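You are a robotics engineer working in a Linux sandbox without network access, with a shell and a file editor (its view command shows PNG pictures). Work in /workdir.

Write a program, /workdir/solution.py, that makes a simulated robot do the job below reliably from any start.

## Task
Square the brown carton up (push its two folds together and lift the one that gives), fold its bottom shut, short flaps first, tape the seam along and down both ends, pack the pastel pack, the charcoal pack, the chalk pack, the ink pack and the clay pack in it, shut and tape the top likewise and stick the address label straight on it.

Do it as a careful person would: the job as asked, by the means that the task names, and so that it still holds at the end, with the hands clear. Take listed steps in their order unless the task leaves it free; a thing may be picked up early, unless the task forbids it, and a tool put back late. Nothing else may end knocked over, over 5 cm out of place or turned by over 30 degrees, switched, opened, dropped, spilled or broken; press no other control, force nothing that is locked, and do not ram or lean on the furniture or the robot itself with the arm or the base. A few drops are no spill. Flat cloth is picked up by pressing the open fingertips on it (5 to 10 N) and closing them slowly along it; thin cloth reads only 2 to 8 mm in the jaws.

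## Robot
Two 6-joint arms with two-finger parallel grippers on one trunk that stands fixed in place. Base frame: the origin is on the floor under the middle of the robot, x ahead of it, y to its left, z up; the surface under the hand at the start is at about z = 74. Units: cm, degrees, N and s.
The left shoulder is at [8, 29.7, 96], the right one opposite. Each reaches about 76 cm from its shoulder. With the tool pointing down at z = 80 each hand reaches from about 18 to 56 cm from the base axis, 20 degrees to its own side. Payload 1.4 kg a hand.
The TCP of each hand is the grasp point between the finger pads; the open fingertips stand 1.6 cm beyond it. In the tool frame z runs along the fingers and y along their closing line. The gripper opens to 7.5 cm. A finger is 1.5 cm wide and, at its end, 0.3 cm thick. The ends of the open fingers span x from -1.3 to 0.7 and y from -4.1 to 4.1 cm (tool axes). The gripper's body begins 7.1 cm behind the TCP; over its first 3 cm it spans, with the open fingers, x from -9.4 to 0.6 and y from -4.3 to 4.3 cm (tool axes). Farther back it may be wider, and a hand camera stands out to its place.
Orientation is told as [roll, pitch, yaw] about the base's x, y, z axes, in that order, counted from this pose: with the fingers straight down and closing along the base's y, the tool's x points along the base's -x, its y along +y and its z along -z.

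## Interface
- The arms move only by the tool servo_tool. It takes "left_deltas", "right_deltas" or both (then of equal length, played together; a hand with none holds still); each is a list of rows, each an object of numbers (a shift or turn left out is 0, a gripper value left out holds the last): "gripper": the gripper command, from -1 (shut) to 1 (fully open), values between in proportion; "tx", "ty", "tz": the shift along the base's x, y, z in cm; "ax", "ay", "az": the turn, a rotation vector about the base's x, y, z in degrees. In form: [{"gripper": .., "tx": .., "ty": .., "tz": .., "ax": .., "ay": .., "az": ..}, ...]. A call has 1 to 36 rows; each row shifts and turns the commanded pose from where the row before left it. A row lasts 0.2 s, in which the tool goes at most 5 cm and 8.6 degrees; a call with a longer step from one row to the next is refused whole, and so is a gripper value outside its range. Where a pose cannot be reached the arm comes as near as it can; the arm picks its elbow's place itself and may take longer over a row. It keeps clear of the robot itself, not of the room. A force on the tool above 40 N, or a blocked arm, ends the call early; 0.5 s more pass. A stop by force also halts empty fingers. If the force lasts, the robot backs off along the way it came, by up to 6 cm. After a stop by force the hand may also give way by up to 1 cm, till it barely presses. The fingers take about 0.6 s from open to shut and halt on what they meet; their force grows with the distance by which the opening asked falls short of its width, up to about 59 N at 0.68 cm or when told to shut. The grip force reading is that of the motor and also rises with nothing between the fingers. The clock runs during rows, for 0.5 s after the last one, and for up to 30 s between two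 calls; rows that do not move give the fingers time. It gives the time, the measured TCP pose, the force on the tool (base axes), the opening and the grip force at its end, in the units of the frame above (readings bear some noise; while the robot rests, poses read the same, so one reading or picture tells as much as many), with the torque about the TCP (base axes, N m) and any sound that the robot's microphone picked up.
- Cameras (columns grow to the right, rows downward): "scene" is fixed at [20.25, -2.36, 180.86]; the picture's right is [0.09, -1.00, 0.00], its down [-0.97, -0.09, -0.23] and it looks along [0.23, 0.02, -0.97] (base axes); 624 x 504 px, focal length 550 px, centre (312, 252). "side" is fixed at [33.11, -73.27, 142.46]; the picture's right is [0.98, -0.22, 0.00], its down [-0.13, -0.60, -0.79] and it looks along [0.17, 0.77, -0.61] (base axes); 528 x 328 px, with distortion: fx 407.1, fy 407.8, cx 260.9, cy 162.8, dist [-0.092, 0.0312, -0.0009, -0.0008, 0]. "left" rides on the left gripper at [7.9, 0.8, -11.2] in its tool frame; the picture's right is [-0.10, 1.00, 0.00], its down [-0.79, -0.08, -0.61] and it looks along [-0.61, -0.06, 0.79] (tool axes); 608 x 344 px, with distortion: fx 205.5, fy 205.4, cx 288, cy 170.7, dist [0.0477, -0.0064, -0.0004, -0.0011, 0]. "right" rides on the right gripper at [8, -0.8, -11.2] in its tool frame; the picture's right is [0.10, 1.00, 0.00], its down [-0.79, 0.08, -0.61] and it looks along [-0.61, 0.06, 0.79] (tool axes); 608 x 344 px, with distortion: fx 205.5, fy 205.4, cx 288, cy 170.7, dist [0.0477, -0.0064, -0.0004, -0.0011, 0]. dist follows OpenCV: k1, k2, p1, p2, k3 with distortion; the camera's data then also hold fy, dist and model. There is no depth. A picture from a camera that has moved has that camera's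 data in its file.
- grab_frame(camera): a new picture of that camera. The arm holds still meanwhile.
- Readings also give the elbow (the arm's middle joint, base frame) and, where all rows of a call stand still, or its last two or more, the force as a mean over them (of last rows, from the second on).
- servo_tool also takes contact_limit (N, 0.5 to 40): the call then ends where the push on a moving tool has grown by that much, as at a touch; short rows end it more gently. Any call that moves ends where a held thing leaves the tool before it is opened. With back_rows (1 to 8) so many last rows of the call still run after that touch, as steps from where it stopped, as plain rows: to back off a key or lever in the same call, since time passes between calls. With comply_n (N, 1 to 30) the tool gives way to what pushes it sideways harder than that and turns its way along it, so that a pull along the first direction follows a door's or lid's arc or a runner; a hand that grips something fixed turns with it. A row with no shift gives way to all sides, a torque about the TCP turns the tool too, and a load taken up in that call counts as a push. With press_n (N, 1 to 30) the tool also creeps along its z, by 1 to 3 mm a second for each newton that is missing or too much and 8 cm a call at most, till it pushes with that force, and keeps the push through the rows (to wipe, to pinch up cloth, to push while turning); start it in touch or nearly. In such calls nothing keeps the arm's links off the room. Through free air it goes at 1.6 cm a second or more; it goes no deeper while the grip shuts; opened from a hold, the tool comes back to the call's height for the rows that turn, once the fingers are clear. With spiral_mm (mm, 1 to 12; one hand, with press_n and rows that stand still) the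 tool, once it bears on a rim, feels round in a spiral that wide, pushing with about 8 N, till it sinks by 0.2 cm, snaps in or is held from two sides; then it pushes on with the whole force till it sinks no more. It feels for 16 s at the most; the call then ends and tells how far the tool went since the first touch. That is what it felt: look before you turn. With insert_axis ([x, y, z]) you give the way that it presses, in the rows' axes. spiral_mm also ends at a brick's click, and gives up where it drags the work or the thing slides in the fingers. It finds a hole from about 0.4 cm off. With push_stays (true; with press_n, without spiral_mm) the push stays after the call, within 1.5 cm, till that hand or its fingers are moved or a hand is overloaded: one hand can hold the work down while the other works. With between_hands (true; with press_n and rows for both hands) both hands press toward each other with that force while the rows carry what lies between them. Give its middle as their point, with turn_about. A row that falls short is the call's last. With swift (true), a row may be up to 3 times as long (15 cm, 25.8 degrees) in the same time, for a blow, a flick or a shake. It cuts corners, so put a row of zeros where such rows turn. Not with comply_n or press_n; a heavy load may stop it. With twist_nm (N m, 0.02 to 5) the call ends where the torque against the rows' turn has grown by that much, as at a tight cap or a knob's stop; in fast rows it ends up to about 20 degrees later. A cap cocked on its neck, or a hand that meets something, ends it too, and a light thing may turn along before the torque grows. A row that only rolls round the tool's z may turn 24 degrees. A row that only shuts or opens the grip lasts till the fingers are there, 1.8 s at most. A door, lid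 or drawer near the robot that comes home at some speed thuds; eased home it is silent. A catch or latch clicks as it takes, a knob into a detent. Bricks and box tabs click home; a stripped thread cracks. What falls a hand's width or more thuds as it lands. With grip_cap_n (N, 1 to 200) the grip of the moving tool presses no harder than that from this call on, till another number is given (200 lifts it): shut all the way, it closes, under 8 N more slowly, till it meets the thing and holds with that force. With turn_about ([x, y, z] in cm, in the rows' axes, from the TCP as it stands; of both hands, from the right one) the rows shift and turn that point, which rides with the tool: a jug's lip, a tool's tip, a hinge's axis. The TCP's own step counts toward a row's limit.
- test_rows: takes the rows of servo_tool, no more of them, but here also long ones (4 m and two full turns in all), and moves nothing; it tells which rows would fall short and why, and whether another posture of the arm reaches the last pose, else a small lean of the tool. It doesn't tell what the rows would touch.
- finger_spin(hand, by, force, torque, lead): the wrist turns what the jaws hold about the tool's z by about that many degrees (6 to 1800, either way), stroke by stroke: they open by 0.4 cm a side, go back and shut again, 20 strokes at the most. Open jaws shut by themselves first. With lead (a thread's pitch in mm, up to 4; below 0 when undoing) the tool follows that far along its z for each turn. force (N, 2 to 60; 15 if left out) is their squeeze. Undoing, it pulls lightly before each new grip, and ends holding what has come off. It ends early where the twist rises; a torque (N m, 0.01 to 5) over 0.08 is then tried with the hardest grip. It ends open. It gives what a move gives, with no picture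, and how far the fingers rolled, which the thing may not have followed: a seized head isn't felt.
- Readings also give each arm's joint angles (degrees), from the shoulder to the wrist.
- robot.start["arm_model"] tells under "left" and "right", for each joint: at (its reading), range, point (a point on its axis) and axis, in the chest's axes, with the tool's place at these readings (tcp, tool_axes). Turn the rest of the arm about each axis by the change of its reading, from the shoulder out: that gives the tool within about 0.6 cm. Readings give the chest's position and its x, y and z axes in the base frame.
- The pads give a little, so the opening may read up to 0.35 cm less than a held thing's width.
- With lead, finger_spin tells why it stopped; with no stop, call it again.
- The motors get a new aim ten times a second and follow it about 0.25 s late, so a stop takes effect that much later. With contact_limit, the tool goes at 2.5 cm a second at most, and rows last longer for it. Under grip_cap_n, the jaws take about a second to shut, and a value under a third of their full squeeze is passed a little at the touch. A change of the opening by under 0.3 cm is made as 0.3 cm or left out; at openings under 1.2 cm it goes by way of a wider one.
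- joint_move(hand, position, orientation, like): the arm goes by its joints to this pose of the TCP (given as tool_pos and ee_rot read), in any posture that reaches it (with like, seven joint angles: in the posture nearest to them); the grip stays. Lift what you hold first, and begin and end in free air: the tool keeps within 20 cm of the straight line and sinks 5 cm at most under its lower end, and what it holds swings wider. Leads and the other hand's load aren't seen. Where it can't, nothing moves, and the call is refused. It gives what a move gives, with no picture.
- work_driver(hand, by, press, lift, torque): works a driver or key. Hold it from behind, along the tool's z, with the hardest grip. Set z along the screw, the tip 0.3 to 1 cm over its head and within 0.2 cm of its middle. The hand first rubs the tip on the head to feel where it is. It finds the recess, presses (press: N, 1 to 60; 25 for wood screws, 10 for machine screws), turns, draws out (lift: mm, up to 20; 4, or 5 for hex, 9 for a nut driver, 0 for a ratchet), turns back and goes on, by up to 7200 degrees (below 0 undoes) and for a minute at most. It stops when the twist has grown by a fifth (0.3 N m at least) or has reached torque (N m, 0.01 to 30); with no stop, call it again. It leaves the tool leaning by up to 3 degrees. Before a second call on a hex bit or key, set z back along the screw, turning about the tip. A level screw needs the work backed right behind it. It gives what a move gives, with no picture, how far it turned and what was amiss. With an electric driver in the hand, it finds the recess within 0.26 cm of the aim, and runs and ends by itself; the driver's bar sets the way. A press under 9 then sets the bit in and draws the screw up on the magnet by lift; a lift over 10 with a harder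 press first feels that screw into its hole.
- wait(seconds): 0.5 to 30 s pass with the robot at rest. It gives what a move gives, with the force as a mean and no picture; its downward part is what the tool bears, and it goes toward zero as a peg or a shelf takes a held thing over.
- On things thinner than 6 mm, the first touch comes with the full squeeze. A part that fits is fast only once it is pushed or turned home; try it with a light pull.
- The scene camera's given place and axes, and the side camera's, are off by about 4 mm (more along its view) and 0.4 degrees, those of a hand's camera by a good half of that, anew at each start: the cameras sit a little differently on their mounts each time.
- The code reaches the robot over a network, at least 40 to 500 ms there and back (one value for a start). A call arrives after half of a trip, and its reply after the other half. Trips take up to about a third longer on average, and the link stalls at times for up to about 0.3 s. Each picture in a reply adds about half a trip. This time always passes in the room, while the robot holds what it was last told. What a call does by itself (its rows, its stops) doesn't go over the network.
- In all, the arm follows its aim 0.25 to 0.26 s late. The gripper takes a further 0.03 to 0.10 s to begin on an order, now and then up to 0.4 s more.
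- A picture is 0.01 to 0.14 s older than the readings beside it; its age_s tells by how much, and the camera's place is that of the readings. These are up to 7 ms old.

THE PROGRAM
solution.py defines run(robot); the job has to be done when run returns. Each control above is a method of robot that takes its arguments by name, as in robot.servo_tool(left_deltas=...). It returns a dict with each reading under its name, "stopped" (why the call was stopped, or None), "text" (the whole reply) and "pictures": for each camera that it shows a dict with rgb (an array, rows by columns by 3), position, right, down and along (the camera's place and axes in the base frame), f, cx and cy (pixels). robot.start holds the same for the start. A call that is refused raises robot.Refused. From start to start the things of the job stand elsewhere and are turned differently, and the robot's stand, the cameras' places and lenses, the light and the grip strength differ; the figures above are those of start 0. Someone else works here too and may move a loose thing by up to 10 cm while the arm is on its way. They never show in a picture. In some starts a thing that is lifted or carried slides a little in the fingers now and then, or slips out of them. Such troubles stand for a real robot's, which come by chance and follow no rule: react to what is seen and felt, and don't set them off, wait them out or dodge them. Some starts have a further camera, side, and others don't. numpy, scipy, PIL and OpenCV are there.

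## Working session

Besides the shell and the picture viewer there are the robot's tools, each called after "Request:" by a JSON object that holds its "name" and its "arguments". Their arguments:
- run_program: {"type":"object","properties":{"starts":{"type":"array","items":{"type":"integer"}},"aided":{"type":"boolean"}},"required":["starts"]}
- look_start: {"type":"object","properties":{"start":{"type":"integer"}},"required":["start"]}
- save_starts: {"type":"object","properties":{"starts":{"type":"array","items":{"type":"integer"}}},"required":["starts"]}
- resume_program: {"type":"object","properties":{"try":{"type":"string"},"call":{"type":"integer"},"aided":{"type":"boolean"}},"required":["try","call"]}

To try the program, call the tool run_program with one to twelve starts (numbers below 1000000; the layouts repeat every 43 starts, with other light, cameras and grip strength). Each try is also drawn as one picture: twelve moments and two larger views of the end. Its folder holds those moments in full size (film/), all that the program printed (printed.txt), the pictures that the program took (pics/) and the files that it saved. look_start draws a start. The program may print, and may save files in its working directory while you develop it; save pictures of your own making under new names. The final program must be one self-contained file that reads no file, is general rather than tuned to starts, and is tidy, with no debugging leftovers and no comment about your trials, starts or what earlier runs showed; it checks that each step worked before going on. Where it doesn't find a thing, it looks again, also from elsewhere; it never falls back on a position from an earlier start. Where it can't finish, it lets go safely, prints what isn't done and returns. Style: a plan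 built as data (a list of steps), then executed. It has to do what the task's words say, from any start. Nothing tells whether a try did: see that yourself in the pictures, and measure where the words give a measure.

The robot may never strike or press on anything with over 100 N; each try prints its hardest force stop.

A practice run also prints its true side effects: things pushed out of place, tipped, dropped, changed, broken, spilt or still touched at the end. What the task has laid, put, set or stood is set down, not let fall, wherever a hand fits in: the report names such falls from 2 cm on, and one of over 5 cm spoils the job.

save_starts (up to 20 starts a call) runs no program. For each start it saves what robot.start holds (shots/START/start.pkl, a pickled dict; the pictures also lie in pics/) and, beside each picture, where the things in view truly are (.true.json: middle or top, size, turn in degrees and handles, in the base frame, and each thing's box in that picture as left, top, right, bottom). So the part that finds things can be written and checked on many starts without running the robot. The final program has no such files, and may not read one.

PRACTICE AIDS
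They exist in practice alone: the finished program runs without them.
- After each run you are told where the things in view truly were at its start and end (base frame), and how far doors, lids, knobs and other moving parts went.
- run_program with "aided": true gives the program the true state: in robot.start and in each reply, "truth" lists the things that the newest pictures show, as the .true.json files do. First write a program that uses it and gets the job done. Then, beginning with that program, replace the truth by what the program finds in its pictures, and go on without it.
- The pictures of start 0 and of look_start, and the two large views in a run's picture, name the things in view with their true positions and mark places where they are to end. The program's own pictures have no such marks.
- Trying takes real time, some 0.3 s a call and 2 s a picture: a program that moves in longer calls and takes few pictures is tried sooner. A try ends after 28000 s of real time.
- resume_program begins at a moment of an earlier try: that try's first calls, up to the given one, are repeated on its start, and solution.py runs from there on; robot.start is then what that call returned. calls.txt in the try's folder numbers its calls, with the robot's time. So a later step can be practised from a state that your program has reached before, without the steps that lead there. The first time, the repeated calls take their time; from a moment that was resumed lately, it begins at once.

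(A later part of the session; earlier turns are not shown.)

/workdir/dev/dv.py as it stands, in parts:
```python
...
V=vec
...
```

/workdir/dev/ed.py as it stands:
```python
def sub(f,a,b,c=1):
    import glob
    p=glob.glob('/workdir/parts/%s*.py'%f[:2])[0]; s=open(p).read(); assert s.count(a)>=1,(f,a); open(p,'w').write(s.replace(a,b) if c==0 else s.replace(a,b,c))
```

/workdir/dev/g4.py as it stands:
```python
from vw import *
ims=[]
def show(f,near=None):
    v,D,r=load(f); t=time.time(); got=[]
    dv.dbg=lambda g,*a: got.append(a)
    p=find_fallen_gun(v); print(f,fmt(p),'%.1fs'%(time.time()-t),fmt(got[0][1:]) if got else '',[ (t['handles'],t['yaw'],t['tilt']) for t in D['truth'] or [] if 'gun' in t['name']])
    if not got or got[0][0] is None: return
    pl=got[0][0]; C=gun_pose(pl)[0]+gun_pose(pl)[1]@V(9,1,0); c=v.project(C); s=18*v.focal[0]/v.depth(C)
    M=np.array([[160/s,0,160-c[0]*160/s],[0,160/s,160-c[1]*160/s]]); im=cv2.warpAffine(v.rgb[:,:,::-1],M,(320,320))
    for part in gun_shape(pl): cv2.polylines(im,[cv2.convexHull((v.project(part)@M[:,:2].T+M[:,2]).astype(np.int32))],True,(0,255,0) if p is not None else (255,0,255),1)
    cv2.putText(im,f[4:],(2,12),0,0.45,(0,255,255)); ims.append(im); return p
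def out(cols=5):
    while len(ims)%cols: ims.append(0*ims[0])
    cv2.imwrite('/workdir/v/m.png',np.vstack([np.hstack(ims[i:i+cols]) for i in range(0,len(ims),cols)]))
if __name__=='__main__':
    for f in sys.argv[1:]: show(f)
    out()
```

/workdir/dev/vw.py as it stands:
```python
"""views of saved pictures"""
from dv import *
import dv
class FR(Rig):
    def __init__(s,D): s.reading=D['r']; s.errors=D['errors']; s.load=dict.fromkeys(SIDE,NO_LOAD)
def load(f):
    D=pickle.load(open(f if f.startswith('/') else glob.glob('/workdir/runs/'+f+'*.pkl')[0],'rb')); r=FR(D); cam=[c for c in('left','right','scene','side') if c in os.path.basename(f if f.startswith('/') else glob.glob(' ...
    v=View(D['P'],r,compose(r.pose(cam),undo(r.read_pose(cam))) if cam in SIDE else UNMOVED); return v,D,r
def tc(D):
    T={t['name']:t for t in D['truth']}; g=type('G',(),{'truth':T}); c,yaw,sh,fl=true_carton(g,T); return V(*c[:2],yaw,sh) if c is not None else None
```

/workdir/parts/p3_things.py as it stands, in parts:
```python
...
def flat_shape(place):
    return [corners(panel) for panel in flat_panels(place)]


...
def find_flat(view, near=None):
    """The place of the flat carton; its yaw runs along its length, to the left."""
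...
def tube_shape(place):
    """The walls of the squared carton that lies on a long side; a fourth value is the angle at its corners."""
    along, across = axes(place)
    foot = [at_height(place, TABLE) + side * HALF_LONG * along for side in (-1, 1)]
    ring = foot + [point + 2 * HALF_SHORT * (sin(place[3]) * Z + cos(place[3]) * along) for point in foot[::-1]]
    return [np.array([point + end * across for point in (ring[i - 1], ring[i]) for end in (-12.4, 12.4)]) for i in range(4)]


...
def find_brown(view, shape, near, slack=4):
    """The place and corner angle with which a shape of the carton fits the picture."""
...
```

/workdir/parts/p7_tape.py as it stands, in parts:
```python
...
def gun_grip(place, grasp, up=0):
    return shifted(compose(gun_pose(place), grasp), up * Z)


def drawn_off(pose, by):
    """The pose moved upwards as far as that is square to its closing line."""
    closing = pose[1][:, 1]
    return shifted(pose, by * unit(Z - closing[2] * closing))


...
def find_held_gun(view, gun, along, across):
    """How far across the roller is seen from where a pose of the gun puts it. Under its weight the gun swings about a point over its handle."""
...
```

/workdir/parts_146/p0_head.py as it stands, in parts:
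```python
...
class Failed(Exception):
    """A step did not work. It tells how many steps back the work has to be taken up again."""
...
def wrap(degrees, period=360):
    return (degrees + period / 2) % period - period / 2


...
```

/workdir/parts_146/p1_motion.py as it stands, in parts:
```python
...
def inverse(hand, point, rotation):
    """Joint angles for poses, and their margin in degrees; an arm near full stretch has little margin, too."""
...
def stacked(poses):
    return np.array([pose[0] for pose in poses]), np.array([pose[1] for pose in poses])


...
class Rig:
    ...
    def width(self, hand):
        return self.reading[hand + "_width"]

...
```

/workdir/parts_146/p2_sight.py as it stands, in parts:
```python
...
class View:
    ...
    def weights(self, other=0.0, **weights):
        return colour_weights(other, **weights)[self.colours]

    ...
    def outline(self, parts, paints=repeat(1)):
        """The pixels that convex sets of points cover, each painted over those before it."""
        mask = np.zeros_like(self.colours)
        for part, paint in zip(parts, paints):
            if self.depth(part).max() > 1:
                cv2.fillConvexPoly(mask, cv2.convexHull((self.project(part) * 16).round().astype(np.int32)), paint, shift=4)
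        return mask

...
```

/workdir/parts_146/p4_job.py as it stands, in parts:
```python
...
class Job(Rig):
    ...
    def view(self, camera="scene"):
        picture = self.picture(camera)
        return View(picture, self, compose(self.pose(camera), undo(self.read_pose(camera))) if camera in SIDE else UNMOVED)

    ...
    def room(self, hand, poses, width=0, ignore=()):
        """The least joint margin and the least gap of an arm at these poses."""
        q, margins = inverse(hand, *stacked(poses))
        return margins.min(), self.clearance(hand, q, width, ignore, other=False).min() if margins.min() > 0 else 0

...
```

```bash
cd /workdir/dev; cat ../parts/p1* | sed -n '/^class Rig/,$p'
```

```text
class Rig:
    """Moves the arms, and knows what they must keep clear of."""

    def __init__(self, robot):
        self.robot, self.reading, self.sounds = robot, robot.start, ""
        self.adrift = set()
        self.errors = dict.fromkeys(SIDE, np.zeros(9))
        self.aim, self.asked = ({hand: self.read_pose(hand) for hand in SIDE} for _ in range(2))
        self.held, self.load = dict.fromkeys(SIDE), dict.fromkeys(SIDE, NO_LOAD)
        self.solids = {"table": block((80, 0, TABLE - 5), (70, 120, 5)), **BODY}
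        self.random = np.random.default_rng(0)

    def read_pose(self, hand):
        rotation = Rotation.from_euler("xyz", self.reading[hand + "_ee_rot"], degrees=True).as_matrix()
        return vec(*self.reading[hand + "_tool_pos"]), rotation @ DOWN

    def corrected(self, hand, pose):
        return truly(hand, inverse(hand, *pose)[0], self.errors[hand])

    def pose(self, hand):
        return self.corrected(hand, self.read_pose(hand))

    def spot(self, hand, spot):
        point, rotation = self.pose(hand)
        return point + rotation @ spot

    def width(self, hand):
        return self.reading[hand + "_width"]

    def force(self, hand):
        return vec(*self.reading[hand + "_force"])

    def hold(self, hand, name, balls=NO_LOAD):
        """Keeps what a hand carries, and its bulk as balls in tool axes."""
        self.held[hand], self.load[hand] = name, balls

    def call(self, control, **arguments):
        reply = getattr(self.robot, control)(**arguments)
        self.sounds += "".join(line for line in reply["text"].splitlines() if "heard" in line)
        if "left_tool_pos" in reply:
            self.reading = reply
        return reply

    def wait(self, seconds):
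        self.call("wait", seconds=seconds)

    def rows(self, hand, path):
        """The rows that lead a hand through poses, and what it has been asked after none, one and more of them."""
        rows, asked = [], [self.asked[hand]]
        for pose in commands(hand, path, self.errors[hand]):
            shift, spin = pose[0] - asked[-1][0], turn_between(asked[-1][1], pose[1])
            share = 1 / max(1, norm(shift) / 4.95, norm(spin) / 8.5)
            rows.append(dict(zip(("tx", "ty", "tz", "ax", "ay", "az"), (share * np.r_[shift, spin]).round(4).tolist())))
            asked.append(part_way(asked[-1], pose, share))
        return rows, asked

    def play(self, paths, widths=None, hold=0, may_stop=False, **options):
        """Runs the hands through lists of poses, a row each. Where they may stop, it tells why they did.

        A hand goes on where it grazes the edge of its reach, and where a thing that it only pushed leaves its open fingers.
        """
        count, done, lost = max(len(path) for path in paths.values()) + hold, 0, 0
        paths = {hand: path + path[-1:] * (count - len(path)) for hand, path in paths.items()}
        while done < count:
            parts = {hand: self.rows(hand, path[done:done + 36]) for hand, path in paths.items()}
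            for hand, width in (widths or {}).items():
                parts[hand][0][0]["gripper"] = float(np.clip(2 * width / OPEN - 1, -1, 1))
            reply = self.call("servo_tool", **{hand + "_deltas": rows for hand, (rows, _) in parts.items()}, **options)
            short = re.search(r"(left|right) hand out of reach.*?row (\d+):.*?short by ([\d.]+) cm and ([\d.]+)", reply["text"])
            played, stop = int(short[2]) if short else min(36, count - done), reply["stopped"]
            done += played
            for hand, (_, asked) in parts.items():
                self.aim[hand], self.asked[hand] = paths[hand][done - 1], asked[played]
            if stop:
                self.take_up()
            elif short:
                hand, lost = short[1], lost + float(short[3]) + float(short[4]) / 5 + 0.2
                self.adrift.add(hand)
                if lost > 3 or "other arm" in short[0]:
                    stop, self.asked[hand] = OUT_OF_REACH, parts[hand][1][played - 1]
                    self.aim[hand] = self.corrected(hand, self.asked[hand])
            if stop:
                gone = re.search(r"row (\d+) \((left|right) hand\): the held thing left", stop)
                if gone and not self.held[gone[2]] and self.width(gone[2]) > 1:
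                    done -= max(played - int(gone[1]), 1)
                elif may_stop:
                    return stop
                else:
                    raise Failed(f"the move was stopped: {stop}")
        return None

    def take_up(self):
        """Goes on from where the hands are read to be, as the robot does after a stop."""
        for hand in SIDE:
            self.aim[hand], self.asked[hand] = self.pose(hand), self.read_pose(hand)
            self.adrift.add(hand)

    def strayed(self, hand):
        """Whether a hand is farther from what it was asked than its load explains."""
        (point, rotation), asked = self.read_pose(hand), self.asked[hand]
        return max(norm(point - asked[0]), norm(turn_between(rotation, asked[1])) / 2.5) > (11 if self.held[hand] == "gun" else 3.8)

    def in_free_air(self, hand):
        return self.clearance(hand, inverse(hand, *stacked([self.aim[hand], self.pose(hand)]))[0]).min() > 2

    def rejoin(self, hand):
        """Gives a hand that was stopped, has fallen short or has strayed a known command again, if it is in free air."""
        if (hand in self.adrift or self.strayed(hand)) and self.in_free_air(hand):
            pose = self.read_pose(hand) if self.strayed(hand) else self.asked[hand]
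            dbg(self, "STRAYED" if self.strayed(hand) else "rejoin", hand, self.read_pose(hand)[0] - self.asked[hand][0], turn_between(self.asked[hand][1], self.read_pose(hand)[1]))
            with suppress(self.robot.Refused):
                self.call("joint_move", hand=hand, position=pose[0].tolist(), like=self.reading[hand + "_joint angles"],
                          orientation=Rotation.from_matrix(pose[1] @ DOWN).as_euler("xyz", degrees=True).tolist())
                self.aim[hand], self.asked[hand] = self.corrected(hand, pose), pose
                self.adrift.discard(hand)

    def follow(self, ways, speed=3.0, spin=7.0, **options):
        """Moves the hands together on straight lines through lists of poses."""
        paths = {hand: [self.aim[hand]] for hand in ways}
        for goals in zip(*ways.values()):
            count = 1
            for hand, goal in zip(ways, goals):
                last = paths[hand][-1]
                joints = np.abs(inverse(hand, *goal)[0] - inverse(hand, *last)[0]).max()
                count = max(count, norm(goal[0] - last[0]) / speed, norm(turn_between(last[1], goal[1])) / spin, joints / 9)
            for hand, goal in zip(ways, goals):
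                last = paths[hand][-1]
                paths[hand] += [part_way(last, goal, share) for share in np.linspace(0, 1, int(count + 1.9999))[1:]]
        return self.play({hand: path[1:] for hand, path in paths.items()}, **options)

    def line(self, hand, *poses, width=None, **options):
        return self.follow({hand: poses}, widths=None if width is None else {hand: width}, **options)

    def shift(self, hand, by, **options):
        return self.line(hand, shifted(self.aim[hand], by), **options)

    def grip(self, hand, width, **options):
        if self.line(hand, self.aim[hand], width=width, hold=3, may_stop=True, **options):
            self.wait(0.5)

    def settle(self, hand, point, within=0.2, tries=2):
        """Takes out what friction and load leave between the tool and a point."""
        for _ in range(tries):
            error = point - self.pose(hand)[0]
            if norm(error) > within:
                self.shift(hand, np.clip(error, -3, 3), hold=1, may_stop=True)

    def gaps(self, hand, q, width=None, ignore=(), other=True):
        """The gaps between an arm, with its load, and each of the solids, the robot's body and the other arm."""
        balls = np.vstack([hand_balls(self.width(hand) if width is None else width), self.load[hand]])
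        centres, radii = arm_balls(hand, q, balls)
        if self.held[hand] == "gun":
            load = slice(-len(self.load[hand]), None)
            centres, radii = np.concatenate([centres, centres[..., load, :] - GUN_SAG * Z], -2), np.r_[radii, radii[load]]
        gaps = [(block_distance(solid, centres) - radii).min(-1) for name, solid in self.solids.items()
                if not name.startswith(ignore)]
        gaps.append(body_gap(hand, told(hand, *forward(hand, q)[:2], self.errors[hand]), balls[:len(hand_balls(0))]) - 0.7)
        if other:
            far = "right" if hand == "left" else "left"
            balls = np.vstack([hand_balls(self.width(far)), self.load[far]])
            others, sizes = arm_balls(far, inverse(far, *self.pose(far))[0], balls)
            squares = (centres ** 2).sum(-1)[..., None] + (others ** 2).sum(-1) - 2 * centres @ others.T
            gaps.append((np.sqrt(np.maximum(squares, 0)) - radii[:, None] - sizes).min((-1, -2)) - 3.5)
        return np.array(gaps)

    def clearance(self, *arm, **options):
        return self.gaps(*arm, **options).min(0)

    def route(self, hand, goal, width):
        """Joint angles through which an arm gets to a pose with room to spare."""
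        (start, _), (end, margin) = inverse(hand, *self.aim[hand]), inverse(hand, *goal)
        if margin < 0:
            raise Failed(f"the {hand} arm cannot reach {goal[0].round()}")
        ends = self.gaps(hand, np.array([[start, end]]), width) - 0.3
        f = np.linspace(0, 1, 25)
        wanted = np.minimum(3, np.minimum(ends[..., :1] + 8 * f, ends[..., 1:] + 8 * (1 - f)))
        mix = np.array([np.interp(f, (0, 1 / 3, 2 / 3, 1), row) for row in np.eye(4)]).T
        best = straight = start + np.linspace(0, 1, 4)[:, None] * (end - start)
        cost, short, shortenings = np.inf, np.inf, 0
        for spread in (0, 10, 15, 25, 25, 15, 30, 10, 20, 10, 30, 10, 5):
            ways = best + np.zeros((60 if spread else 1, 1, 1))
            if short < 0.2:
                ways, spread = ways[:30] + self.random.uniform(0, 0.6, (30, 4, 6)) * (straight - best), 3
                shortenings += 1
            ways[:, 1:3] += spread * self.random.normal(size=(len(ways), 1, 6)) * (0.7, 1, 1, 1, 1, 0.5)
            ways[:, 1:3] += spread * self.random.normal(size=(len(ways), 2, 6)) * 0.4
            ways[:, 1:3] = np.clip(ways[:, 1:3], JOINT_LOW + (5, 60, 32, 2, 8, 0), JOINT_HIGH - (5, 5, 4, 2, 8, 0))
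            ways[:, 1:3, 2] = np.maximum(ways[:, 1:3, 2], 75 - ways[:, 1:3, 1])
            lack = np.maximum(wanted - self.gaps(hand, mix @ ways, width), 0).max((0, -1))
            costs = 500 * np.maximum(lack, 0.15) + norm(np.diff(ways, axis=1)).sum(-1)
            if costs.min() < cost:
                best, cost, short = ways[costs.argmin()], costs.min(), lack[costs.argmin()]
            if short < 0.2 and (shortenings == 4 or abs(best - straight).max() < 10):
                break
        if short > 2:
            raise Failed(f"the {hand} arm finds no free way to {goal[0].round()}")
        return best

    def travel(self, hand, goal, width=None, hold=0):
        """Moves a hand through free air, round what is in the way."""
        for _ in range(3):
            self.rejoin(hand)
            way = self.route(hand, goal, None if width is None else max(width, self.width(hand)))
            stop = self.play({hand: paced(hand, way)}, None if width is None else {hand: width}, hold, may_stop=True)
            if not stop and self.strayed(hand):
                dbg(self, "STRAYED at end", hand, self.read_pose(hand)[0] - self.asked[hand][0], turn_between(self.asked[hand][1], self.read_pose(hand)[1]))
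                stop = OUT_OF_REACH if self.in_free_air(hand) else f"the {hand} hand is held up"
            if stop != OUT_OF_REACH:
                break
        if stop:
            raise Failed(f"the move was stopped: {stop}")
        self.rejoin(hand)
```

```bash
cd /workdir/dev; export OMP_NUM_THREADS=1; cat > e.py <<'E'
from ed import sub
sub('p3','''def find_pack(view''','''def find_tube(view, near):
    """The place of the squared carton, unless it leans too far or the flat carton fits the picture better."""
    def score(parts):
        return (view.weights(brown=1, mat=-1) * view.outline(parts)).sum()

    place, flat = find_brown(view, tube_shape, near, 0.5), find_flat(view, near)
    squared = place is not None and abs(place[3] - 90) < 25 and (flat is None or score(flat_shape(flat)) < 1.06 * score(tube_shape(place)))
    return place if squared else None


def find_pack(view''')
sub('p4','''            place = find_brown(view, tube_shape, self.places[name], 0.5)
            place = place if place is not None and abs(place[3] - 90) < 25 else None
''','''            place = find_tube(view, self.places[name])
''')
sub('p4','elif name == "gun" and self.failures:','elif name == "gun" and (name in self.lost or len(self.places.get(name, ())) > 3):')
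sub('p4','self.failures, self.off_across = 0, 0','self.failures, self.off_across, self.lost = 0, 0, set()')
sub('p4','''        self.places[name] = place
        if name in PACKS:''','''        self.places[name] = place
        self.lost.discard(name)
        if name in PACKS:''')
sub('p4','''            raise Failed(f"the {name} is nowhere''','''            self.lost.add(name)
            raise Failed(f"the {name} is nowhere''')
sub('p7','''    if not 1.7 < job.width("right") < 3.9:''','''    job.lost.add("gun")
    if not 1.7 < job.width("right") < 3.9:''')
sub('p7','if "gun handle" not in job.solids:','if "gun" in job.lost or len(job.places["gun"]) > 3:')
sub('p7','''        joints, gap = job.room("right", [drawn_off(pose, by) for by in (0, 3, 7)], 7, ("gun handle", "cloth"))
''','''        joints, gap = job.room("right", [drawn_off(pose, by) for by in (0, 3, 7)], 7, ("gun handle", "cloth"))
        gap = min(gap, job.room("right", [pose], 5, ("gun handle", "cloth"))[1])
''')
sub('p7','''        side, along, deep, pitch, _ = way
        return abs(wrap(side)) / 40 + abs(along - 3) / 3 -''','''        side, along, deep, pitch, spin = way
        return abs(wrap(side)) / 40 + abs(along - 3) / 3 + 4 * (along > 2 and not spin) -''')
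sub('p7','product(sides, (0, 1.8, 3.5)','product(sides, (0, 1.5, 3.5)')
sub('p9','with three tries','with four tries')
sub('p9','tries[number] < 3','tries[number] < 4')
E
python3 e.py; sed -i 's/gun_shape(pl)/gun_shape(gun_pose(pl))/' g4.py; cat ../parts/p8*; sed -n '1,/^def let_go/p' ../parts/p9*
```

```text
# ---------------------------------------------------------------- the packs

PAD, HOVER = vec(-0.3, 0, 0.9), 1.2
# Two stacks in the middle, clear of the short flaps' swing: how far across a pack goes in and ends, the height of what
# is beneath it, and its turn. It goes a little farther than there is room, so that the light carton's wall comes to lie against the hand.
BERTHS = {"pastel": (1.5, 4.7, 74.8, 0), "charcoal": (-1.8, -4.5, 74.8, 0), "chalk": (-2.3, -3.9, 77, 90),
          "ink": (3.4, 4.5, 77.2, 0), "clay": (-2.6, -4, 79.8, 90)}


def pack_pose(top, yaw, pitch=0, roll=0):
    return placing(PAD, top - Z, turn(Z, yaw) @ turn(X, roll) @ turn(Y, -pitch) @ DOWN)


def pack_opening(name):
    return min(PACKS[name][1][1] + 2.6, OPEN)


def grasp_pose(name, place, grasp):
    """The pose that takes a pack; a grasp is (yaw from the pack's, pitch, roll)."""
    return pack_pose(at_height(place, TABLE + PACKS[name][1][2]), place[2] + grasp[0], *grasp[1:])


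def grasp_room(job, name, place, grasp):
    """How much more room a grasp leaves the left arm than it needs."""
    poses, width = [backed(grasp_pose(name, place, grasp), by) for by in (0, 5)], pack_opening(name)
    joints, gap = job.room("left", poses, width, (name, "table"))
    centres, radii = arm_balls("left", inverse("left", *stacked(poses))[0], hand_balls(width))
    beside = min((block_distance(job.solids[tall], centres) - radii).min() for tall in ("carton", "board"))
    return min(joints / 4 - 1, gap - 0.4, beside - 2.3, body_gap("left", told("left", *stacked(poses), job.errors["left"]), hand_balls(width)).min() - 2.3)


def pack_grasp(job, name, place):
    """The most upright grasp with which the left hand can take a pack, if there is one. After a failure it asks for more room."""
    grasps = [(flip, pitch, roll) for pitch in (0, 5, -5, 10, -10, 15, -15) for roll in (0, 5, -5, 10, -10) for flip in (0, 180)]
    grasps.sort(key=lambda grasp: abs(grasp[1]) + 2 * abs(grasp[2]))
    return next((grasp for grasp in grasps if grasp_room(job, name, place, grasp) > 0.3 * job.failures), None)


def lane(job, name, way):
    """Points that cover what a pack sweeps on a way."""
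    return np.vstack([footprint(job.places[name] + share * way, PACKS[name][1]) for share in np.linspace(0.2, 1, 7)])


def drag_ways(job, name, near, avoid):
    """Shifts that bring a pack clear of the work place and of circles to avoid, and into easy reach if it has to come near; the best first."""
    place, ways, circles = job.places[name], [], np.array([(*job.work, 16), *avoid])
    for x in np.arange(job.front + 7, 70, 2):
        for y in range(12, 44, 2):
            way, reach = vec(x - place[0], y - place[1], 0), norm(vec(x, y) - arm_base("left")[:2])
            end = footprint(place + way, PACKS[name][1])
            if 24 < reach < (51 if near else 64) and norm(way) > 2 and (norm(end[:, None, :2] - circles[:, :2]) > circles[:, 2]).all():
                on_way, at_end = job.gap(lane(job, name, way), name), job.gap(end, name)
                if at_end > 0.5:
                    ways.append((norm(way) + 0.7 * max(0, reach - 47) + 8 * max(0, 3 - at_end) + 12 * max(0, 1 - on_way), *way))
    return [vec(*way[1:]) for way in sorted(ways)[:80]]


def plan_drag(job, name, near, avoid):
    """The pose with the shut fingertips on a pack's top, and the way to draw it, if there is one.

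    Best are steep fingers, which do not slide, on the rear of the top, where they do not tip it.
    """
    place, size = job.places[name], PACKS[name][1]
    outward, ways = heading(at_height(place, 0) - arm_base("left")), drag_ways(job, name, near, avoid)
    for leans, rear, gap in (((10, 20, 30, 39), 1, 1.5), ((30, 36, 41, 0, -15), 0.4, 1), ((20, 30, 36, 41, 0, -15), 0, 0.3), ((60, 66), 1, 0.3)):
        rotations = np.array([leaning(outward + aside, lean, roll) for lean in leans for aside in (0, 25, -25, 60) for roll in (0, 60, -60, 105, -105)])
        for way in ways:
            rim = ((size[:2] / 2 - 0.9) / (abs(unit(way) @ turn(Z, place[2])[:, :2]) + 1e-6)).min()
            heel = at_height(place, TABLE + size[2]) - rear * rim * unit(way)
            points = heel + np.array([2.5 * Z, *np.linspace(0 * Z, way, 6)])[:, None] - rotations @ TIP
            q, margins = inverse("left", points, np.broadcast_to(rotations, (*points.shape, 3)))
            free = (margins.min(0) > 1.5) & (job.clearance("left", q, 0, (name, "table", *PACKS) if gap < 1 else (name, "table"), other=False).min(0) > gap)
            if free.any() and (not near or pack_grasp(job, name, place + way)):
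                return placing(TIP, heel, rotations[free.argmax()]), way
    return None, None


def drag(job, name, near=False, avoid=(), first=True):
    """Draws a pack out of the way, or near; or else the pack that hinders this. Tells whether the hand could get at one."""
    place, (start, way) = job.places[name], plan_drag(job, name, near, avoid)
    swept, room = (lane(job, name, 0 * Z), 5) if start is None else (lane(job, name, way), 0)
    gap, other = min([(block_distance(job.solids[other], swept).min(), other) for other in PACKS.keys() & job.solids.keys() - {name}], default=(9, None))
    if first and gap < room and drag(job, other, avoid=[*avoid, *[(x, y, room + 2.5) for x, y, _ in swept]], first=False):
        return True
    if start is None:
        return False
    job.travel("left", shifted(start, 2.5 * Z), width=0, hold=1)
    if job.seek_near(name) > 1.5:
        return True
    start = shifted(start, (job.places[name] - place) * (1, 1, 0))
    job.line("left", shifted(job.aim["left"], start[0] + 1.5 * Z - job.pose("left")[0]), speed=1, hold=1)
    job.settle("left", start[0] + 1.5 * Z, 0.25, 1)
    lag = (job.aim["left"][0] - job.pose("left")[0]) * (1, 1, 0)
    job.line("left", shifted(start, lag), pushing("left", shifted(start, lag), TIP, -5 * Z), speed=0.6, hold=1)
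    dbg(job, "drag", name, place, way, np.degrees(np.arccos(-start[1][2, 2])), turn_between(DOWN, start[1]))
    level = job.spot("left", TIP)[2]
    for share in np.linspace(0, 1, int(norm(way) / 4) + 2)[1:]:
        job.line("left", pushing("left", shifted(start, share * way), TIP, 2.5 * unit(way) - 5 * Z), speed=1.2)
        if abs(job.spot("left", TIP)[2] - level) > 0.8:
            break
    job.line("left", job.pose("left"), shifted(job.pose("left"), 4 * Z), speed=1.5, hold=1)
    dbg(job, "dragged", name, job.spot("left", TIP), "slide")
    job.note(name, place + way)
    job.seek_near(name)
    return True


def clear_work_place(job):
    """Draws aside the packs that lie where the carton is to stand, or behind that."""
    for name in PACKS:
        for tried in range(4):
            if job.places[name][1] < job.work[1] + 9.5 or norm(footprint(job.places[name], PACKS[name][1])[:, :2] - job.work).min() < 12.5:
                drag(job, name, first=tried < 2)


def clear_left_fold(job):
    """Draws aside the packs that would keep the left hand from its fold."""
    place = choose_flat_place(job)
    for name in PACKS:
        if fold_room(job, place)[0] > fold_room(job, place, name)[0] + 1.5:
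            drag(job, name, avoid=[(*on(place, (22, 0, 0))[:2], 7)], first=False)


def reach_for(job, name):
    """Brings the open left hand over a pack, drawing that near first if need be. Tells the pose that takes it."""
    for tried in range(9):
        known = job.places[name]
        grasp = pack_grasp(job, name, known)
        if grasp is not None:
            job.travel("left", backed(grasp_pose(name, known, grasp), 4.5), width=pack_opening(name), hold=2)
            moved, place = job.seek_near(name), job.places[name]
            if moved < 1.5 and abs(wrap(place[2] - known[2])) < 15 and grasp_room(job, name, place, grasp) > -0.5:
                dbg(job, "grasp", grasp)
                return grasp_pose(name, place, grasp)
        elif not drag(job, name, near=True, first=tried < 3):
            break
    raise Failed(f"the {name} pack cannot be reached")


def seize(job, name):
    """Takes a pack from the table. Tells how far its middle lies from the pads, along it."""
    size, pose = PACKS[name][1], reach_for(job, name)
    over = backed(pose, 2.8)
    job.line("left", shifted(over, job.aim["left"][0] - job.pose("left")[0]), speed=1.5, hold=1)
    job.settle("left", over[0], 0.2)
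    job.shift("left", pose[0] - over[0], speed=0.6, hold=1)
    job.settle("left", pose[0], 0.35, 1)
    job.grip("left", 0, grip_cap_n=12)
    if abs(job.width("left") - size[1]) > 0.5:
        raise Failed(f"the fingers missed the {name} pack")
    place = find_pack(job.view("left"), name, around(job.places[name], 8))
    point, rotation = job.pose("left")
    offset = 0 if place is None else (at_height(place, point[2]) - point - rotation @ PAD) @ unit(rotation[:, 0] * (1, 1, 0))
    dbg(job, "seized", name, job.width("left"), offset, "pack")
    job.forget(name)
    job.hold("left", name, np.array([(x * size[0], 0, size[2] / 2, 2.8) for x in (-0.25, 0.25)]))
    job.pack_taken_at = pose
    job.line("left", backed(job.aim["left"], 5), speed=2)
    return np.clip(offset, -1, 1)


def put_pack_back(job):
    name, pose = job.held["left"], job.pack_taken_at
    job.travel("left", backed(pose, 6), hold=1)
    job.line("left", backed(pose, 2), backed(pose, -0.1), speed=0.7, hold=1)
    job.grip("left", pack_opening(name))
    job.hold("left", None)
    job.note(name, job.places[name])
    job.line("left", backed(pose, 6))


def reachable(pose):
    """The pose, tipped away from the left shoulder as far as the arm needs to reach it."""
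    axis = np.cross(pose[0] - arm_base("left"), Z)
    tipped = [placing(PAD, pose[0] + pose[1] @ PAD, turn(axis, angle) @ pose[1]) for angle in range(0, 40, 2)]
    return next((option for option in tipped if margin("left", option) > 3), tipped[-1])


def berth_pose(job, name, s, b, z):
    """The pose that holds a pack's top so far along and across the carton, at a height; the hand leans away from the wall."""
    place, (_, aside, _, twist) = job.places["carton"], BERTHS[name]
    top = on(place, (s, -b - job.off_across, z))
    return reachable(pack_pose(top, place[2] + twist - 180, 0, 0 if twist else 10 * np.sign(aside)))


def sight_carton(job, name):
    """Learns how far across from its known place the left hand's camera, between the long flaps, sees the carton."""
    place, size, (point, rotation), view = job.places["carton"], PACKS[name][1], job.pose("left"), job.view("left")
    view.blank(block(point + rotation[:, 2] * size[2] / 2, size / 2 + 0.4, rotation))
    seen = find_brown(view, lambda values: carton_shape(values, UPRIGHT, job.flaps), place, 0.3)
    dbg(job, "carton from the hand", None if seen is None else (at_height(seen - place, 0) @ np.array(axes(place)).T, seen[2:] - place[2:]))
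    if seen is not None and abs(seen[2] - place[2]) < 10:
        job.off_across = np.clip(at_height(seen - place, 0) @ axes(place)[1], -2.5, 2.5)


def lower_pack(job, name, way, leeway):
    """Lowers a pack through points (along, across, height), and lets go of it if it gets down to within the leeway."""
    start, *way = [berth_pose(job, name, *point) for point in way]
    job.line("left", start, speed=2, hold=1)
    job.settle("left", start[0], 0.3, 1)
    lag = (job.aim["left"][0] - job.pose("left")[0]) * (1, 1, 0)
    dbg(job, "entry", name, lag, "pack")
    job.line("left", *[shifted(pose, lag) for pose in way], speed=1.2, spin=5, hold=1)
    dbg(job, "lowered", name, job.pose("left")[0] - way[-1][0], job.force("left"), "pack")
    job.settle("left", way[-1][0], 0.3, 1)
    job.shift("left", -1.5 * Z, speed=0.7, hold=1)
    dbg(job, "stowed", name, job.pose("left")[0][2] - way[-1][0][2] + HOVER, job.force("left"), "pack")
    if job.pose("left")[0][2] < way[-1][0][2] - HOVER + leeway:
        job.grip("left", PACKS[name][1][1] + 0.9)
        job.hold("left", None)
    out = backed((job.pose("left")[0], way[-1][1]), 3.2)
    job.line("left", out, *[pose for pose in way[-3::-1] if pose[0][2] > out[0][2]], shifted(start, Z / 2), speed=2)


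def stow(job, name, offset):
    """Puts the pack in the hand into the carton, the hand's body before its camera. Where it is held up, it tries a little to the side."""
    size, (entry, aside, floor, twist) = PACKS[name][1], BERTHS[name]
    low, s = floor + size[2] + HOVER, np.clip(-0.15 - offset, -1.1, 0.6)
    if twist:
        way = np.array([(0, entry + offset / 2, 86.5), (0, aside, 85.2), (0, aside, low)])
    else:
        way = np.array([(1.5, entry, 86.5), (1.5, entry, 84.2), (-0.8, entry, 83.6), (s, aside, max(82, low)), (s, aside, low)])
    over = partial(berth_pose, job, name, *way[0, :2])
    for _ in range(3):
        job.travel("left", over(94.5 + size[2]), hold=2)
        if not job.moved("carton"):
            break
    if not twist:
        sight_carton(job, name)
    job.line("left", over(94.5 + size[2]), over(91), speed=2)
    for nudge, leeway in ((0, 1.7), (0.9, 1.4), (-0.9, 1.2), (1.8, 1.2)):
        if job.held["left"]:
            lower_pack(job, name, way + nudge * np.sign(aside) * Y, leeway)
    job.line("left", over(97), speed=2)
    if job.held["left"]:
        raise Failed("the hand did not get down into the carton")


def inside(job, name):
    """Whether a pack is seen in the carton: by the scene camera, or else by its colour from above. Shaded card can pass for orange."""
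    carton, view, colour = job.find("carton"), job.view(), PACKS[name][0]
    place = find_pack(view, name, around(carton, 11), BERTHS[name][2])
    dbg(job, "berth", name, None if place is None else (at_height(place, 0) - at_height(carton, 0)) @ np.array(axes(carton)).T, "pack")
    if colour == "orange" and job.seek(view, name):
        return False
    if place is not None:
        return True
    job.travel("left", berth_pose(job, "pastel", 0, 1.5, 98), hold=2)
    share, count = job.view("left").share([corners(standing(carton, (20, 13, 6), TABLE + 1))], colour)
    dbg(job, "from above", share * count)
    job.travel("left", ASIDE)
    return share * count > 450


def pack(job, name):
    if name not in job.solids and inside(job, name):
        return
    steer(job, 90, 2.2)
    job.find(name)
    stow(job, name, seize(job, name))
    job.travel("left", ASIDE)
    if not inside(job, name) and job.seek(job.view(), name):
        raise Failed(f"the {name} pack is not in the carton")


# ---------------------------------------------------------------- the label

LABEL_YAW, LABEL_ASIDE = 80, 2.8


def label_pose(edge, yaw, depth, pitch, skew):
    """The pose that holds a label so deep from the middle of its near edge, with the hand skewed in the label's plane."""
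    ahead = turn(Z, yaw) @ X
    rotation = frame(cos(pitch) * ahead - sin(pitch) * Z, -Z) @ turn(Z, 90) @ turn(Y, skew)
    return placing(0.8 * Z, edge + (depth - 0.8) * ahead, rotation)


def feeder_pose(place, depth, skew):
    return label_pose(on(place, (-LABEL[0] / 2, 0, 0), LABEL_Z), place[2], depth, 28, skew)


def choose_skew(job):
    """The hand's skew that leaves the arm the most room, at the feeder and over the carton."""
    def mark(skew):
        joints, gap = job.room("right", [feeder_pose(job.places["label"], depth, skew) for depth in (-2, 1.7)], 4.5, ("feeder",))
        over_lid = label_pose(on(job.places["carton"], (-LABEL[0] / 2, 0, 2), UPRIGHT), LABEL_YAW, 1.7, 30, skew)
        return min(joints, margin("right", over_lid), 12) + 3 * min(gap, 2) - 0.1 * abs(skew)

    return max(range(-35, 36, 5), key=mark)


def take_label(job):
    """Draws the label off its feeder by the end that stands over."""
    steer(job, LABEL_YAW, 1.8)
    job.find("label")
    for _ in range(3):
        place, job.skew = job.places["label"], choose_skew(job)
        before, at = (feeder_pose(place, depth, job.skew) for depth in (-2, 1.7))
        job.travel("right", before, width=4.5, hold=1)
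        if not job.moved("label"):
            break
    job.settle("right", before[0])
    job.shift("right", at[0] - before[0], speed=1, hold=1)
    job.settle("right", at[0])
    job.grip("right", 0, grip_cap_n=200)
    job.hold("right", "label", np.array([(x, 0, z, 1.5) for x in (-2.5, 2.5) for z in (3, 7, 10)]))
    job.line("right", shifted(at, 9 * (Z - axes(place)[0])), speed=1, hold=1)
    dbg(job, "label taken", job.skew, job.width("right"), "label")


def over_label(place, s, up, b=0):
    return placing(TIP, on(place, (s, b, up), UPRIGHT + LID), leaning(-60, 40))


def dab(job, place, s, b=0):
    """Presses a spot of the label with the left hand's fingertips."""
    pose = over_label(place, s, 0, b)
    job.line("left", over_label(place, s, 1.8, b), speed=1.5)
    job.line("left", pose, pushing("left", pose, TIP, -8 * Z), speed=1, hold=3)


def lay_label(job):
    """Lays the label along the lid, pins its free end and draws the right hand's fingers from under the other."""
    def held(s, up):
        return label_pose(on(place, (s, 0, up + 0.3), UPRIGHT + LID), place[2], 1.7, 30, job.skew)

    job.find("carton")
    for _ in range(3):
        carton = job.places["carton"]
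        place = vec(*on(carton, (0, LABEL_ASIDE, 0))[:2], carton[2])
        job.travel("right", held(-3.5, 10), hold=1)
        if not job.moved("carton"):
            break
    job.settle("right", held(-3.5, 10)[0])
    job.line("right", held(-3.5, 6.5), held(-5.2, 3.5), held(-5.7, 1.2), speed=1, hold=1)
    job.settle("right", held(-5.7, 1.2)[0], 0.3, 1)
    job.hold("right", None)
    view = job.view()
    seen = find_label(view, UPRIGHT + LID + 0.6, place)
    dbg(job, "label down", seen, place, "label")
    if seen is None and find_label(view, LABEL_Z, job.places["label"]) is not None:
        raise Failed("the label stayed on its feeder", back=1)
    if seen is not None and 4 < abs(wrap(seen[2] - place[2], 180)) < 25:
        place[2] -= wrap(seen[2] - place[2], 180)
        job.line("right", held(-5.7, 1.2), speed=1, spin=2, hold=1)
    job.travel("left", over_label(place, 4, 4), width=0, hold=1)
    dab(job, place, 4)
    job.line("right", held(-5.7, 1.8), width=1.6, hold=3)
    job.line("right", held(-8.5, 2.2), speed=0.6)
    job.line("right", held(-12.5, 3), held(-16, 6), speed=1.5)
    job.line("left", over_label(place, 4, 0), over_label(place, 4, 6))


def find_laid_label(job):
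    job.park(*SIDE)
    carton = job.find("carton")
    for view in job.views("carton"):
        place = find_label(view, UPRIGHT + LID, carton)
        dbg(job, "label seen", place, carton, "label")
        if place is not None:
            return vec(place[0], place[1], carton[2] + wrap(place[2] - carton[2], 180))
    raise Failed("the label is not to be seen on the lid")


def press_label(job):
    """Presses the label down all over, from its pinned end on, and looks whether it lies straight."""
    place = find_laid_label(job)
    job.travel("left", over_label(place, 2.5, 4), width=0, hold=1)
    for s, b in ((2.2, 0), (0, 0), (-2.2, 0), (-4.5, 0), (-4.5, 2.4), (0, 2.4), (4.5, 2.4), (4.5, -2.4), (0, -2.4), (-4.5, -2.4)):
        dab(job, place, s, b)
        job.line("left", over_label(place, s, 1.8, b))
    job.shift("left", 6 * Z)
    if abs(find_laid_label(job)[2] - job.places["carton"][2]) > 8:
        raise Failed("the label is askew")


# ---------------------------------------------------------------- the plan

PLAN = [
    ("look round", survey),
    *[(f"learn where the {hand} hand is", calibrate, hand) for hand in SIDE],
    ("clear the work place", clear_work_place),
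    ("lay the gun ready", turn_gun),
    ("make room at the carton's left fold", clear_left_fold),
    ("square the carton up", square),
    ("stand it bottom up", stand_up),
    *[(f"fold the bottom's {name} short flap", fold_short, name) for name in ("right", "left")],
    *[(f"fold the bottom's {name} long flap", fold_long, name) for name in ("far", "near")],
    ("tape the bottom", tape),
    ("lay the gun down", rest_gun),
    ("check the bottom's tape", check_tape, 90),
    ("turn it over", turn_over),
    *[(f"pack the {name} pack", pack, name) for name in PACKS],
    *[(f"fold the top's {name} short flap", fold_short, name) for name in ("right", "left")],
    *[(f"fold the top's {name} long flap", fold_long, name) for name in ("far", "near")],
    ("tape the top", tape),
    ("lay the gun down again", rest_gun),
    ("check the top's tape", check_tape, LABEL_YAW),
    ("take the label", take_label),
    ("lay the label on", lay_label),
    ("press the label down", press_label),
    ("put the gun back", return_gun),
]


def withdraw(job, hand):
    """Draws a hand back along its fingers, and lifts it till it is clear of the carton."""
    lifts = [shifted(backed(job.aim[hand], 4), up * Z) for up in (5, 9, 13, 17)]
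    centres, radii = arm_balls(hand, inverse(hand, *stacked(lifts))[0], np.vstack([hand_balls(job.width(hand)), job.load[hand]]))
    clear = (block_distance(job.solids.get("carton", job.solids["table"]), centres) - radii).min(-1) > 1
    job.line(hand, backed(job.aim[hand], 3), *lifts[:1 + np.r_[clear, True].argmax()], speed=2, may_stop=True)


def let_go(job):
```

```bash
cd /workdir/dev; export OMP_NUM_THREADS=1; cat both.py; grep -h -A3 "Traceback\|Failed" ../runs/146_start49/log.txt | tail -5; python3 - <<'E'
from vw import *
S=pickle.load(open('sights2.pkl','rb'))
R=[find_held_gun(s['view'],s['gun'],*s['A'][:2]) for s in S]; print(sum(r is None for r in R))
e=np.array([r-s['dRoller'][1] for r,s in zip(R,S) if r is not None]); print(e.mean(),e.std(),np.percentile(e,(0,1,99,100)))
for r in (-110,-97,-85,85,97,110):
    O=[V(x,y,yaw,12,p,r) for x in(36,42,48) for y in(-22,-28,-34) for yaw in range(0,360,20) for p in (0,)]
    m=inverse('right',*stacked([gun_grip(p,PLAIN) for p in O]))[1]; print(r,(m>3).sum(),O[m.argmax()],m.max())
E
python3 mock2.py 3 7 2>&1 | tail -5
```

```text
import sys,os; sys.path.insert(0,'/workdir/dev')
import drop
from dv import *
def run(robot):
    S=int(os.getcwd().split('start')[-1])
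    if S<80: return drop.run(robot)
    with logged():
        g=DRig(robot); go(g,0,until={100:7}.get(S,99),patience=4)
    try: yield
         ^^^^^
--
    raise Failed(f"the {hand} arm cannot reach {goal[0].round()}")
dv.Failed: the right arm cannot reach [ 49. -21.  89.]
0
-0.043231724703636246 0.3830777564361858 [-1.61 -0.95  1.06  2.73]
-110 0 [  48.  -22.   80.   12.    0. -110.] -42.396018837411106
-97 0 [ 48. -22.  60.  12.   0. -97.] -17.766681048513362
-85 19 [ 48. -34.  40.  12.   0. -85.] 20.46249408642251
85 19 [ 48. -28. 320.  12.   0.  85.] 17.747247160665594
97 0 [ 48. -22. 320.  12.   0.  97.] -17.819284080681598
110 0 [ 48. -22. 320.  12.   0. 110.] -42.319494944705866
                 ~~~~~~~~^^^^^^^^^^^^^^^^^^^^^^^^^
  File "/workdir/parts/p3_things.py", line 179, in find_gun
    layers = [(gun_handle, view.weights(-1, red=1)), (gun_roll, view.weights(-1, red=0.5, orange=1, yellow=0.5, brown=0.4))]
                           ^^^^^^^^^^^^
AttributeError: 'FV' object has no attribute 'weights'
```

```bash
cd /workdir/dev; export OMP_NUM_THREADS=1; cat mock2.py | cut -c1-200; python3 mock2.py 3 2>&1 | tail -22 | cut -c1-160
```

```text
"""kinematic dry run of the whole plan on the saved layouts: least joint margin, gap to solids and to the other arm per step"""
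import dv, inspect
from mock import *
L=pickle.load(open('/workdir/dev/layouts.pkl','rb'))
dv.pushing=lambda h,pose,spot,f: pose
dv.contrast=lambda *a: (float('turn_over' not in [f.function for f in inspect.stack()[1:6]]),)*2
dv.find_held_gun=lambda *a: -0.7; dv.find_brown=lambda v,s,p,k: p+0.1; dv.find_pack=lambda *a: None; dv.inside=lambda *a: True; dv.find_label=lambda v,z,near: None if z==LABEL_Z else near[:3].copy()
class FV:
    focal=0
    def share(s,*a): return 1,100
    def blank(s,*a): pass
class MJob(dv.Job):
    def view(s,camera='scene'): return FV()
    def seek(s,view,name):
        p=s.places[name]
        if name in('tube','carton') and len(p)==3: p=np.r_[p,90]
        s.note(name,p); return True
    def seek_near(s,name): return 0
    def picture(s,c): return 0
    def call(s,c,**k):
        r=dv.Job.call(s,c,**k); s.sounds+='rip'; return r
    def spot(s,h,spot):
        p=dv.Job.spot(s,h,spot); f=inspect.stack()[1].function
        if f=='feel': return p+0.3*Z*np.sign(s.crease+6-p[2])*0
        if f=='set_creases': p=p+(1.5*Z if p[2]<TABLE+10 else -1.2*Z)
        if f=='tip' and p[2]>83: p=p-2*Y
        if f=='go' and (p-V(*s.work,0))@axes(s.places['carton'])[0]>10.5 and p[2]>s.crease: p=p-3*Z
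        if f=='go' and (p-V(*s.work,0))@axes(s.places['carton'])[0]<-12 and p[2]>s.crease+1: p=p+2*axes(s.places['carton'])[0]
        return p
    def grip(s,h,width,**k):
        f=inspect.stack()[1]; s.robot.held[h]=0
        if width==0: s.robot.held[h]={'stand_up':.3,'hold_flap':.3,'take_gun':2.2,'take_label':0}.get(f.function) if f.function!='seize' else PACKS[f.frame.f_locals['name']][1][1]
        dv.Job.grip(s,h,width,**k)
    def play(s,paths,widths=None,hold=0,**k):
        fn=[f.function for f in inspect.stack()[1:7] if f.function not in('line','follow','shift','settle','grip','go','carry_ends','press','squeeze')]; fn=fn[0] if fn[0]!='travel' else fn[1]+'>'
        n=max(len(p) for p in paths.values()); Q={}
        for h in SIDE:
            P=paths.get(h,[s.aim[h]]); P=P+P[-1:]*(n-len(P)); Q[h]=inverse(h,np.array([p[0] for p in P]),np.array([p[1] for p in P]))
        W={h:(widths or {}).get(h,s.width(h)) for h in SIDE}
        B={h:arm_balls(h,Q[h][0],hand_balls(W[h])) for h in SIDE}
        s.rec('arm',fn,(norm(B['left'][0][:,:,None]-B['right'][0][:,None])-B['left'][1][:,None]-B['right'][1]).min())
        for h in paths:
            s.rec('m'+h[0],fn,Q[h][1].min())
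            for name,so in s.solids.items():
                if name in('table','carton') or name.startswith('gun') and fn in('take_gun','put_gun') or name in PACKS and fn in('seize','drag') or name=='feeder' and fn=='take_label': continue
                c,r=arm_balls(h,Q[h][0],np.vstack([hand_balls(W[h]),s.load[h]])); s.rec(name,fn,(block_distance(so,c)-r).min())
        try: return dv.Job.play(s,paths,widths,hold,**k)
        except dv.Failed:
            for h in paths: s.robot.P[h]=s.aim[h]=paths[h][-1]
            s.reading=s.robot.reply()
    def rec(s,k,fn,v):
        if v<{'arm':1.0 if fn in('nothing',) else 3.5,'ml':1,'mr':1}.get(k,0): key=fn+':'+k.rstrip(' 0126'); s.bad[key]=min(s.bad.get(key,9),round(float(v),1))
def dry(n,first=3,last=99,verbose=False):
    m=Mock(n); g=MJob(m); g.bad={}; g.front,so,P=L[n]; g.solids.update(so); g.forget('things')
    for k,p in P.items(): g.note(k,p.copy())
    g.work=dv.choose_work_place(g); g.park(*SIDE); out='%d f%.0f W%s'%(n,g.front,g.work.astype(int))
    for i,(words,step,*args) in list(enumerate(dv.PLAN))[first:last+1]:
        g.bad={}; t=m.t
        try: step(g,*args)
        except dv.Failed as e: g.bad['FAIL']=str(e)[:50]; g.load=dict.fromkeys(SIDE,NO_LOAD); g.held=dict.fromkeys(SIDE)
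        if step is dv.pack: g.forget(args[0])
        if verbose: print(i,words,round(m.t-t),g.bad)
        if g.bad: out+=' |%d '%i+' '.join('%s %s'%kv for kv in g.bad.items())
    print(out,'t%d'%m.t,flush=True); return g
if __name__=='__main__':
    a=sys.argv[1:]; last=int(os.environ.get('LAST',99))
    for n in map(int,a): dry(n,last=last,verbose=len(a)==1)
3 clear the work place 0 {}
Traceback (most recent call last):
  File "/workdir/dev/mock2.py", line 67, in <module>
    for n in map(int,a): dry(n,last=last,verbose=len(a)==1)
                         ~~~^^^^^^^^^^^^^^^^^^^^^^^^^^^^^^^
  File "/workdir/dev/mock2.py", line 59, in dry
    try: step(g,*args)
         ~~~~^^^^^^^^^
  File "/workdir/parts/p7_tape.py", line 202, in turn_gun
    rest_gun(job)
    ~~~~~~~~^^^^^
  File "/workdir/parts/p7_tape.py", line 182, in rest_gun
    take_gun(job, grasp)
    ~~~~~~~~^^^^^^^^^^^^
  File "/workdir/parts/p7_tape.py", line 101, in take_gun
    if (place := find_gun(job.view(camera), known)) is not None:
                 ~~~~~~~~^^^^^^^^^^^^^^^^^^^^^^^^^
  File "/workdir/parts/p3_things.py", line 179, in find_gun
    layers = [(gun_handle, view.weights(-1, red=1)), (gun_roll, view.weights(-1, red=0.5, orange=1, yellow=0.5, brown=0.4))]
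                           ^^^^^^^^^^^^
AttributeError: 'FV' object has no attribute 'weights'
```

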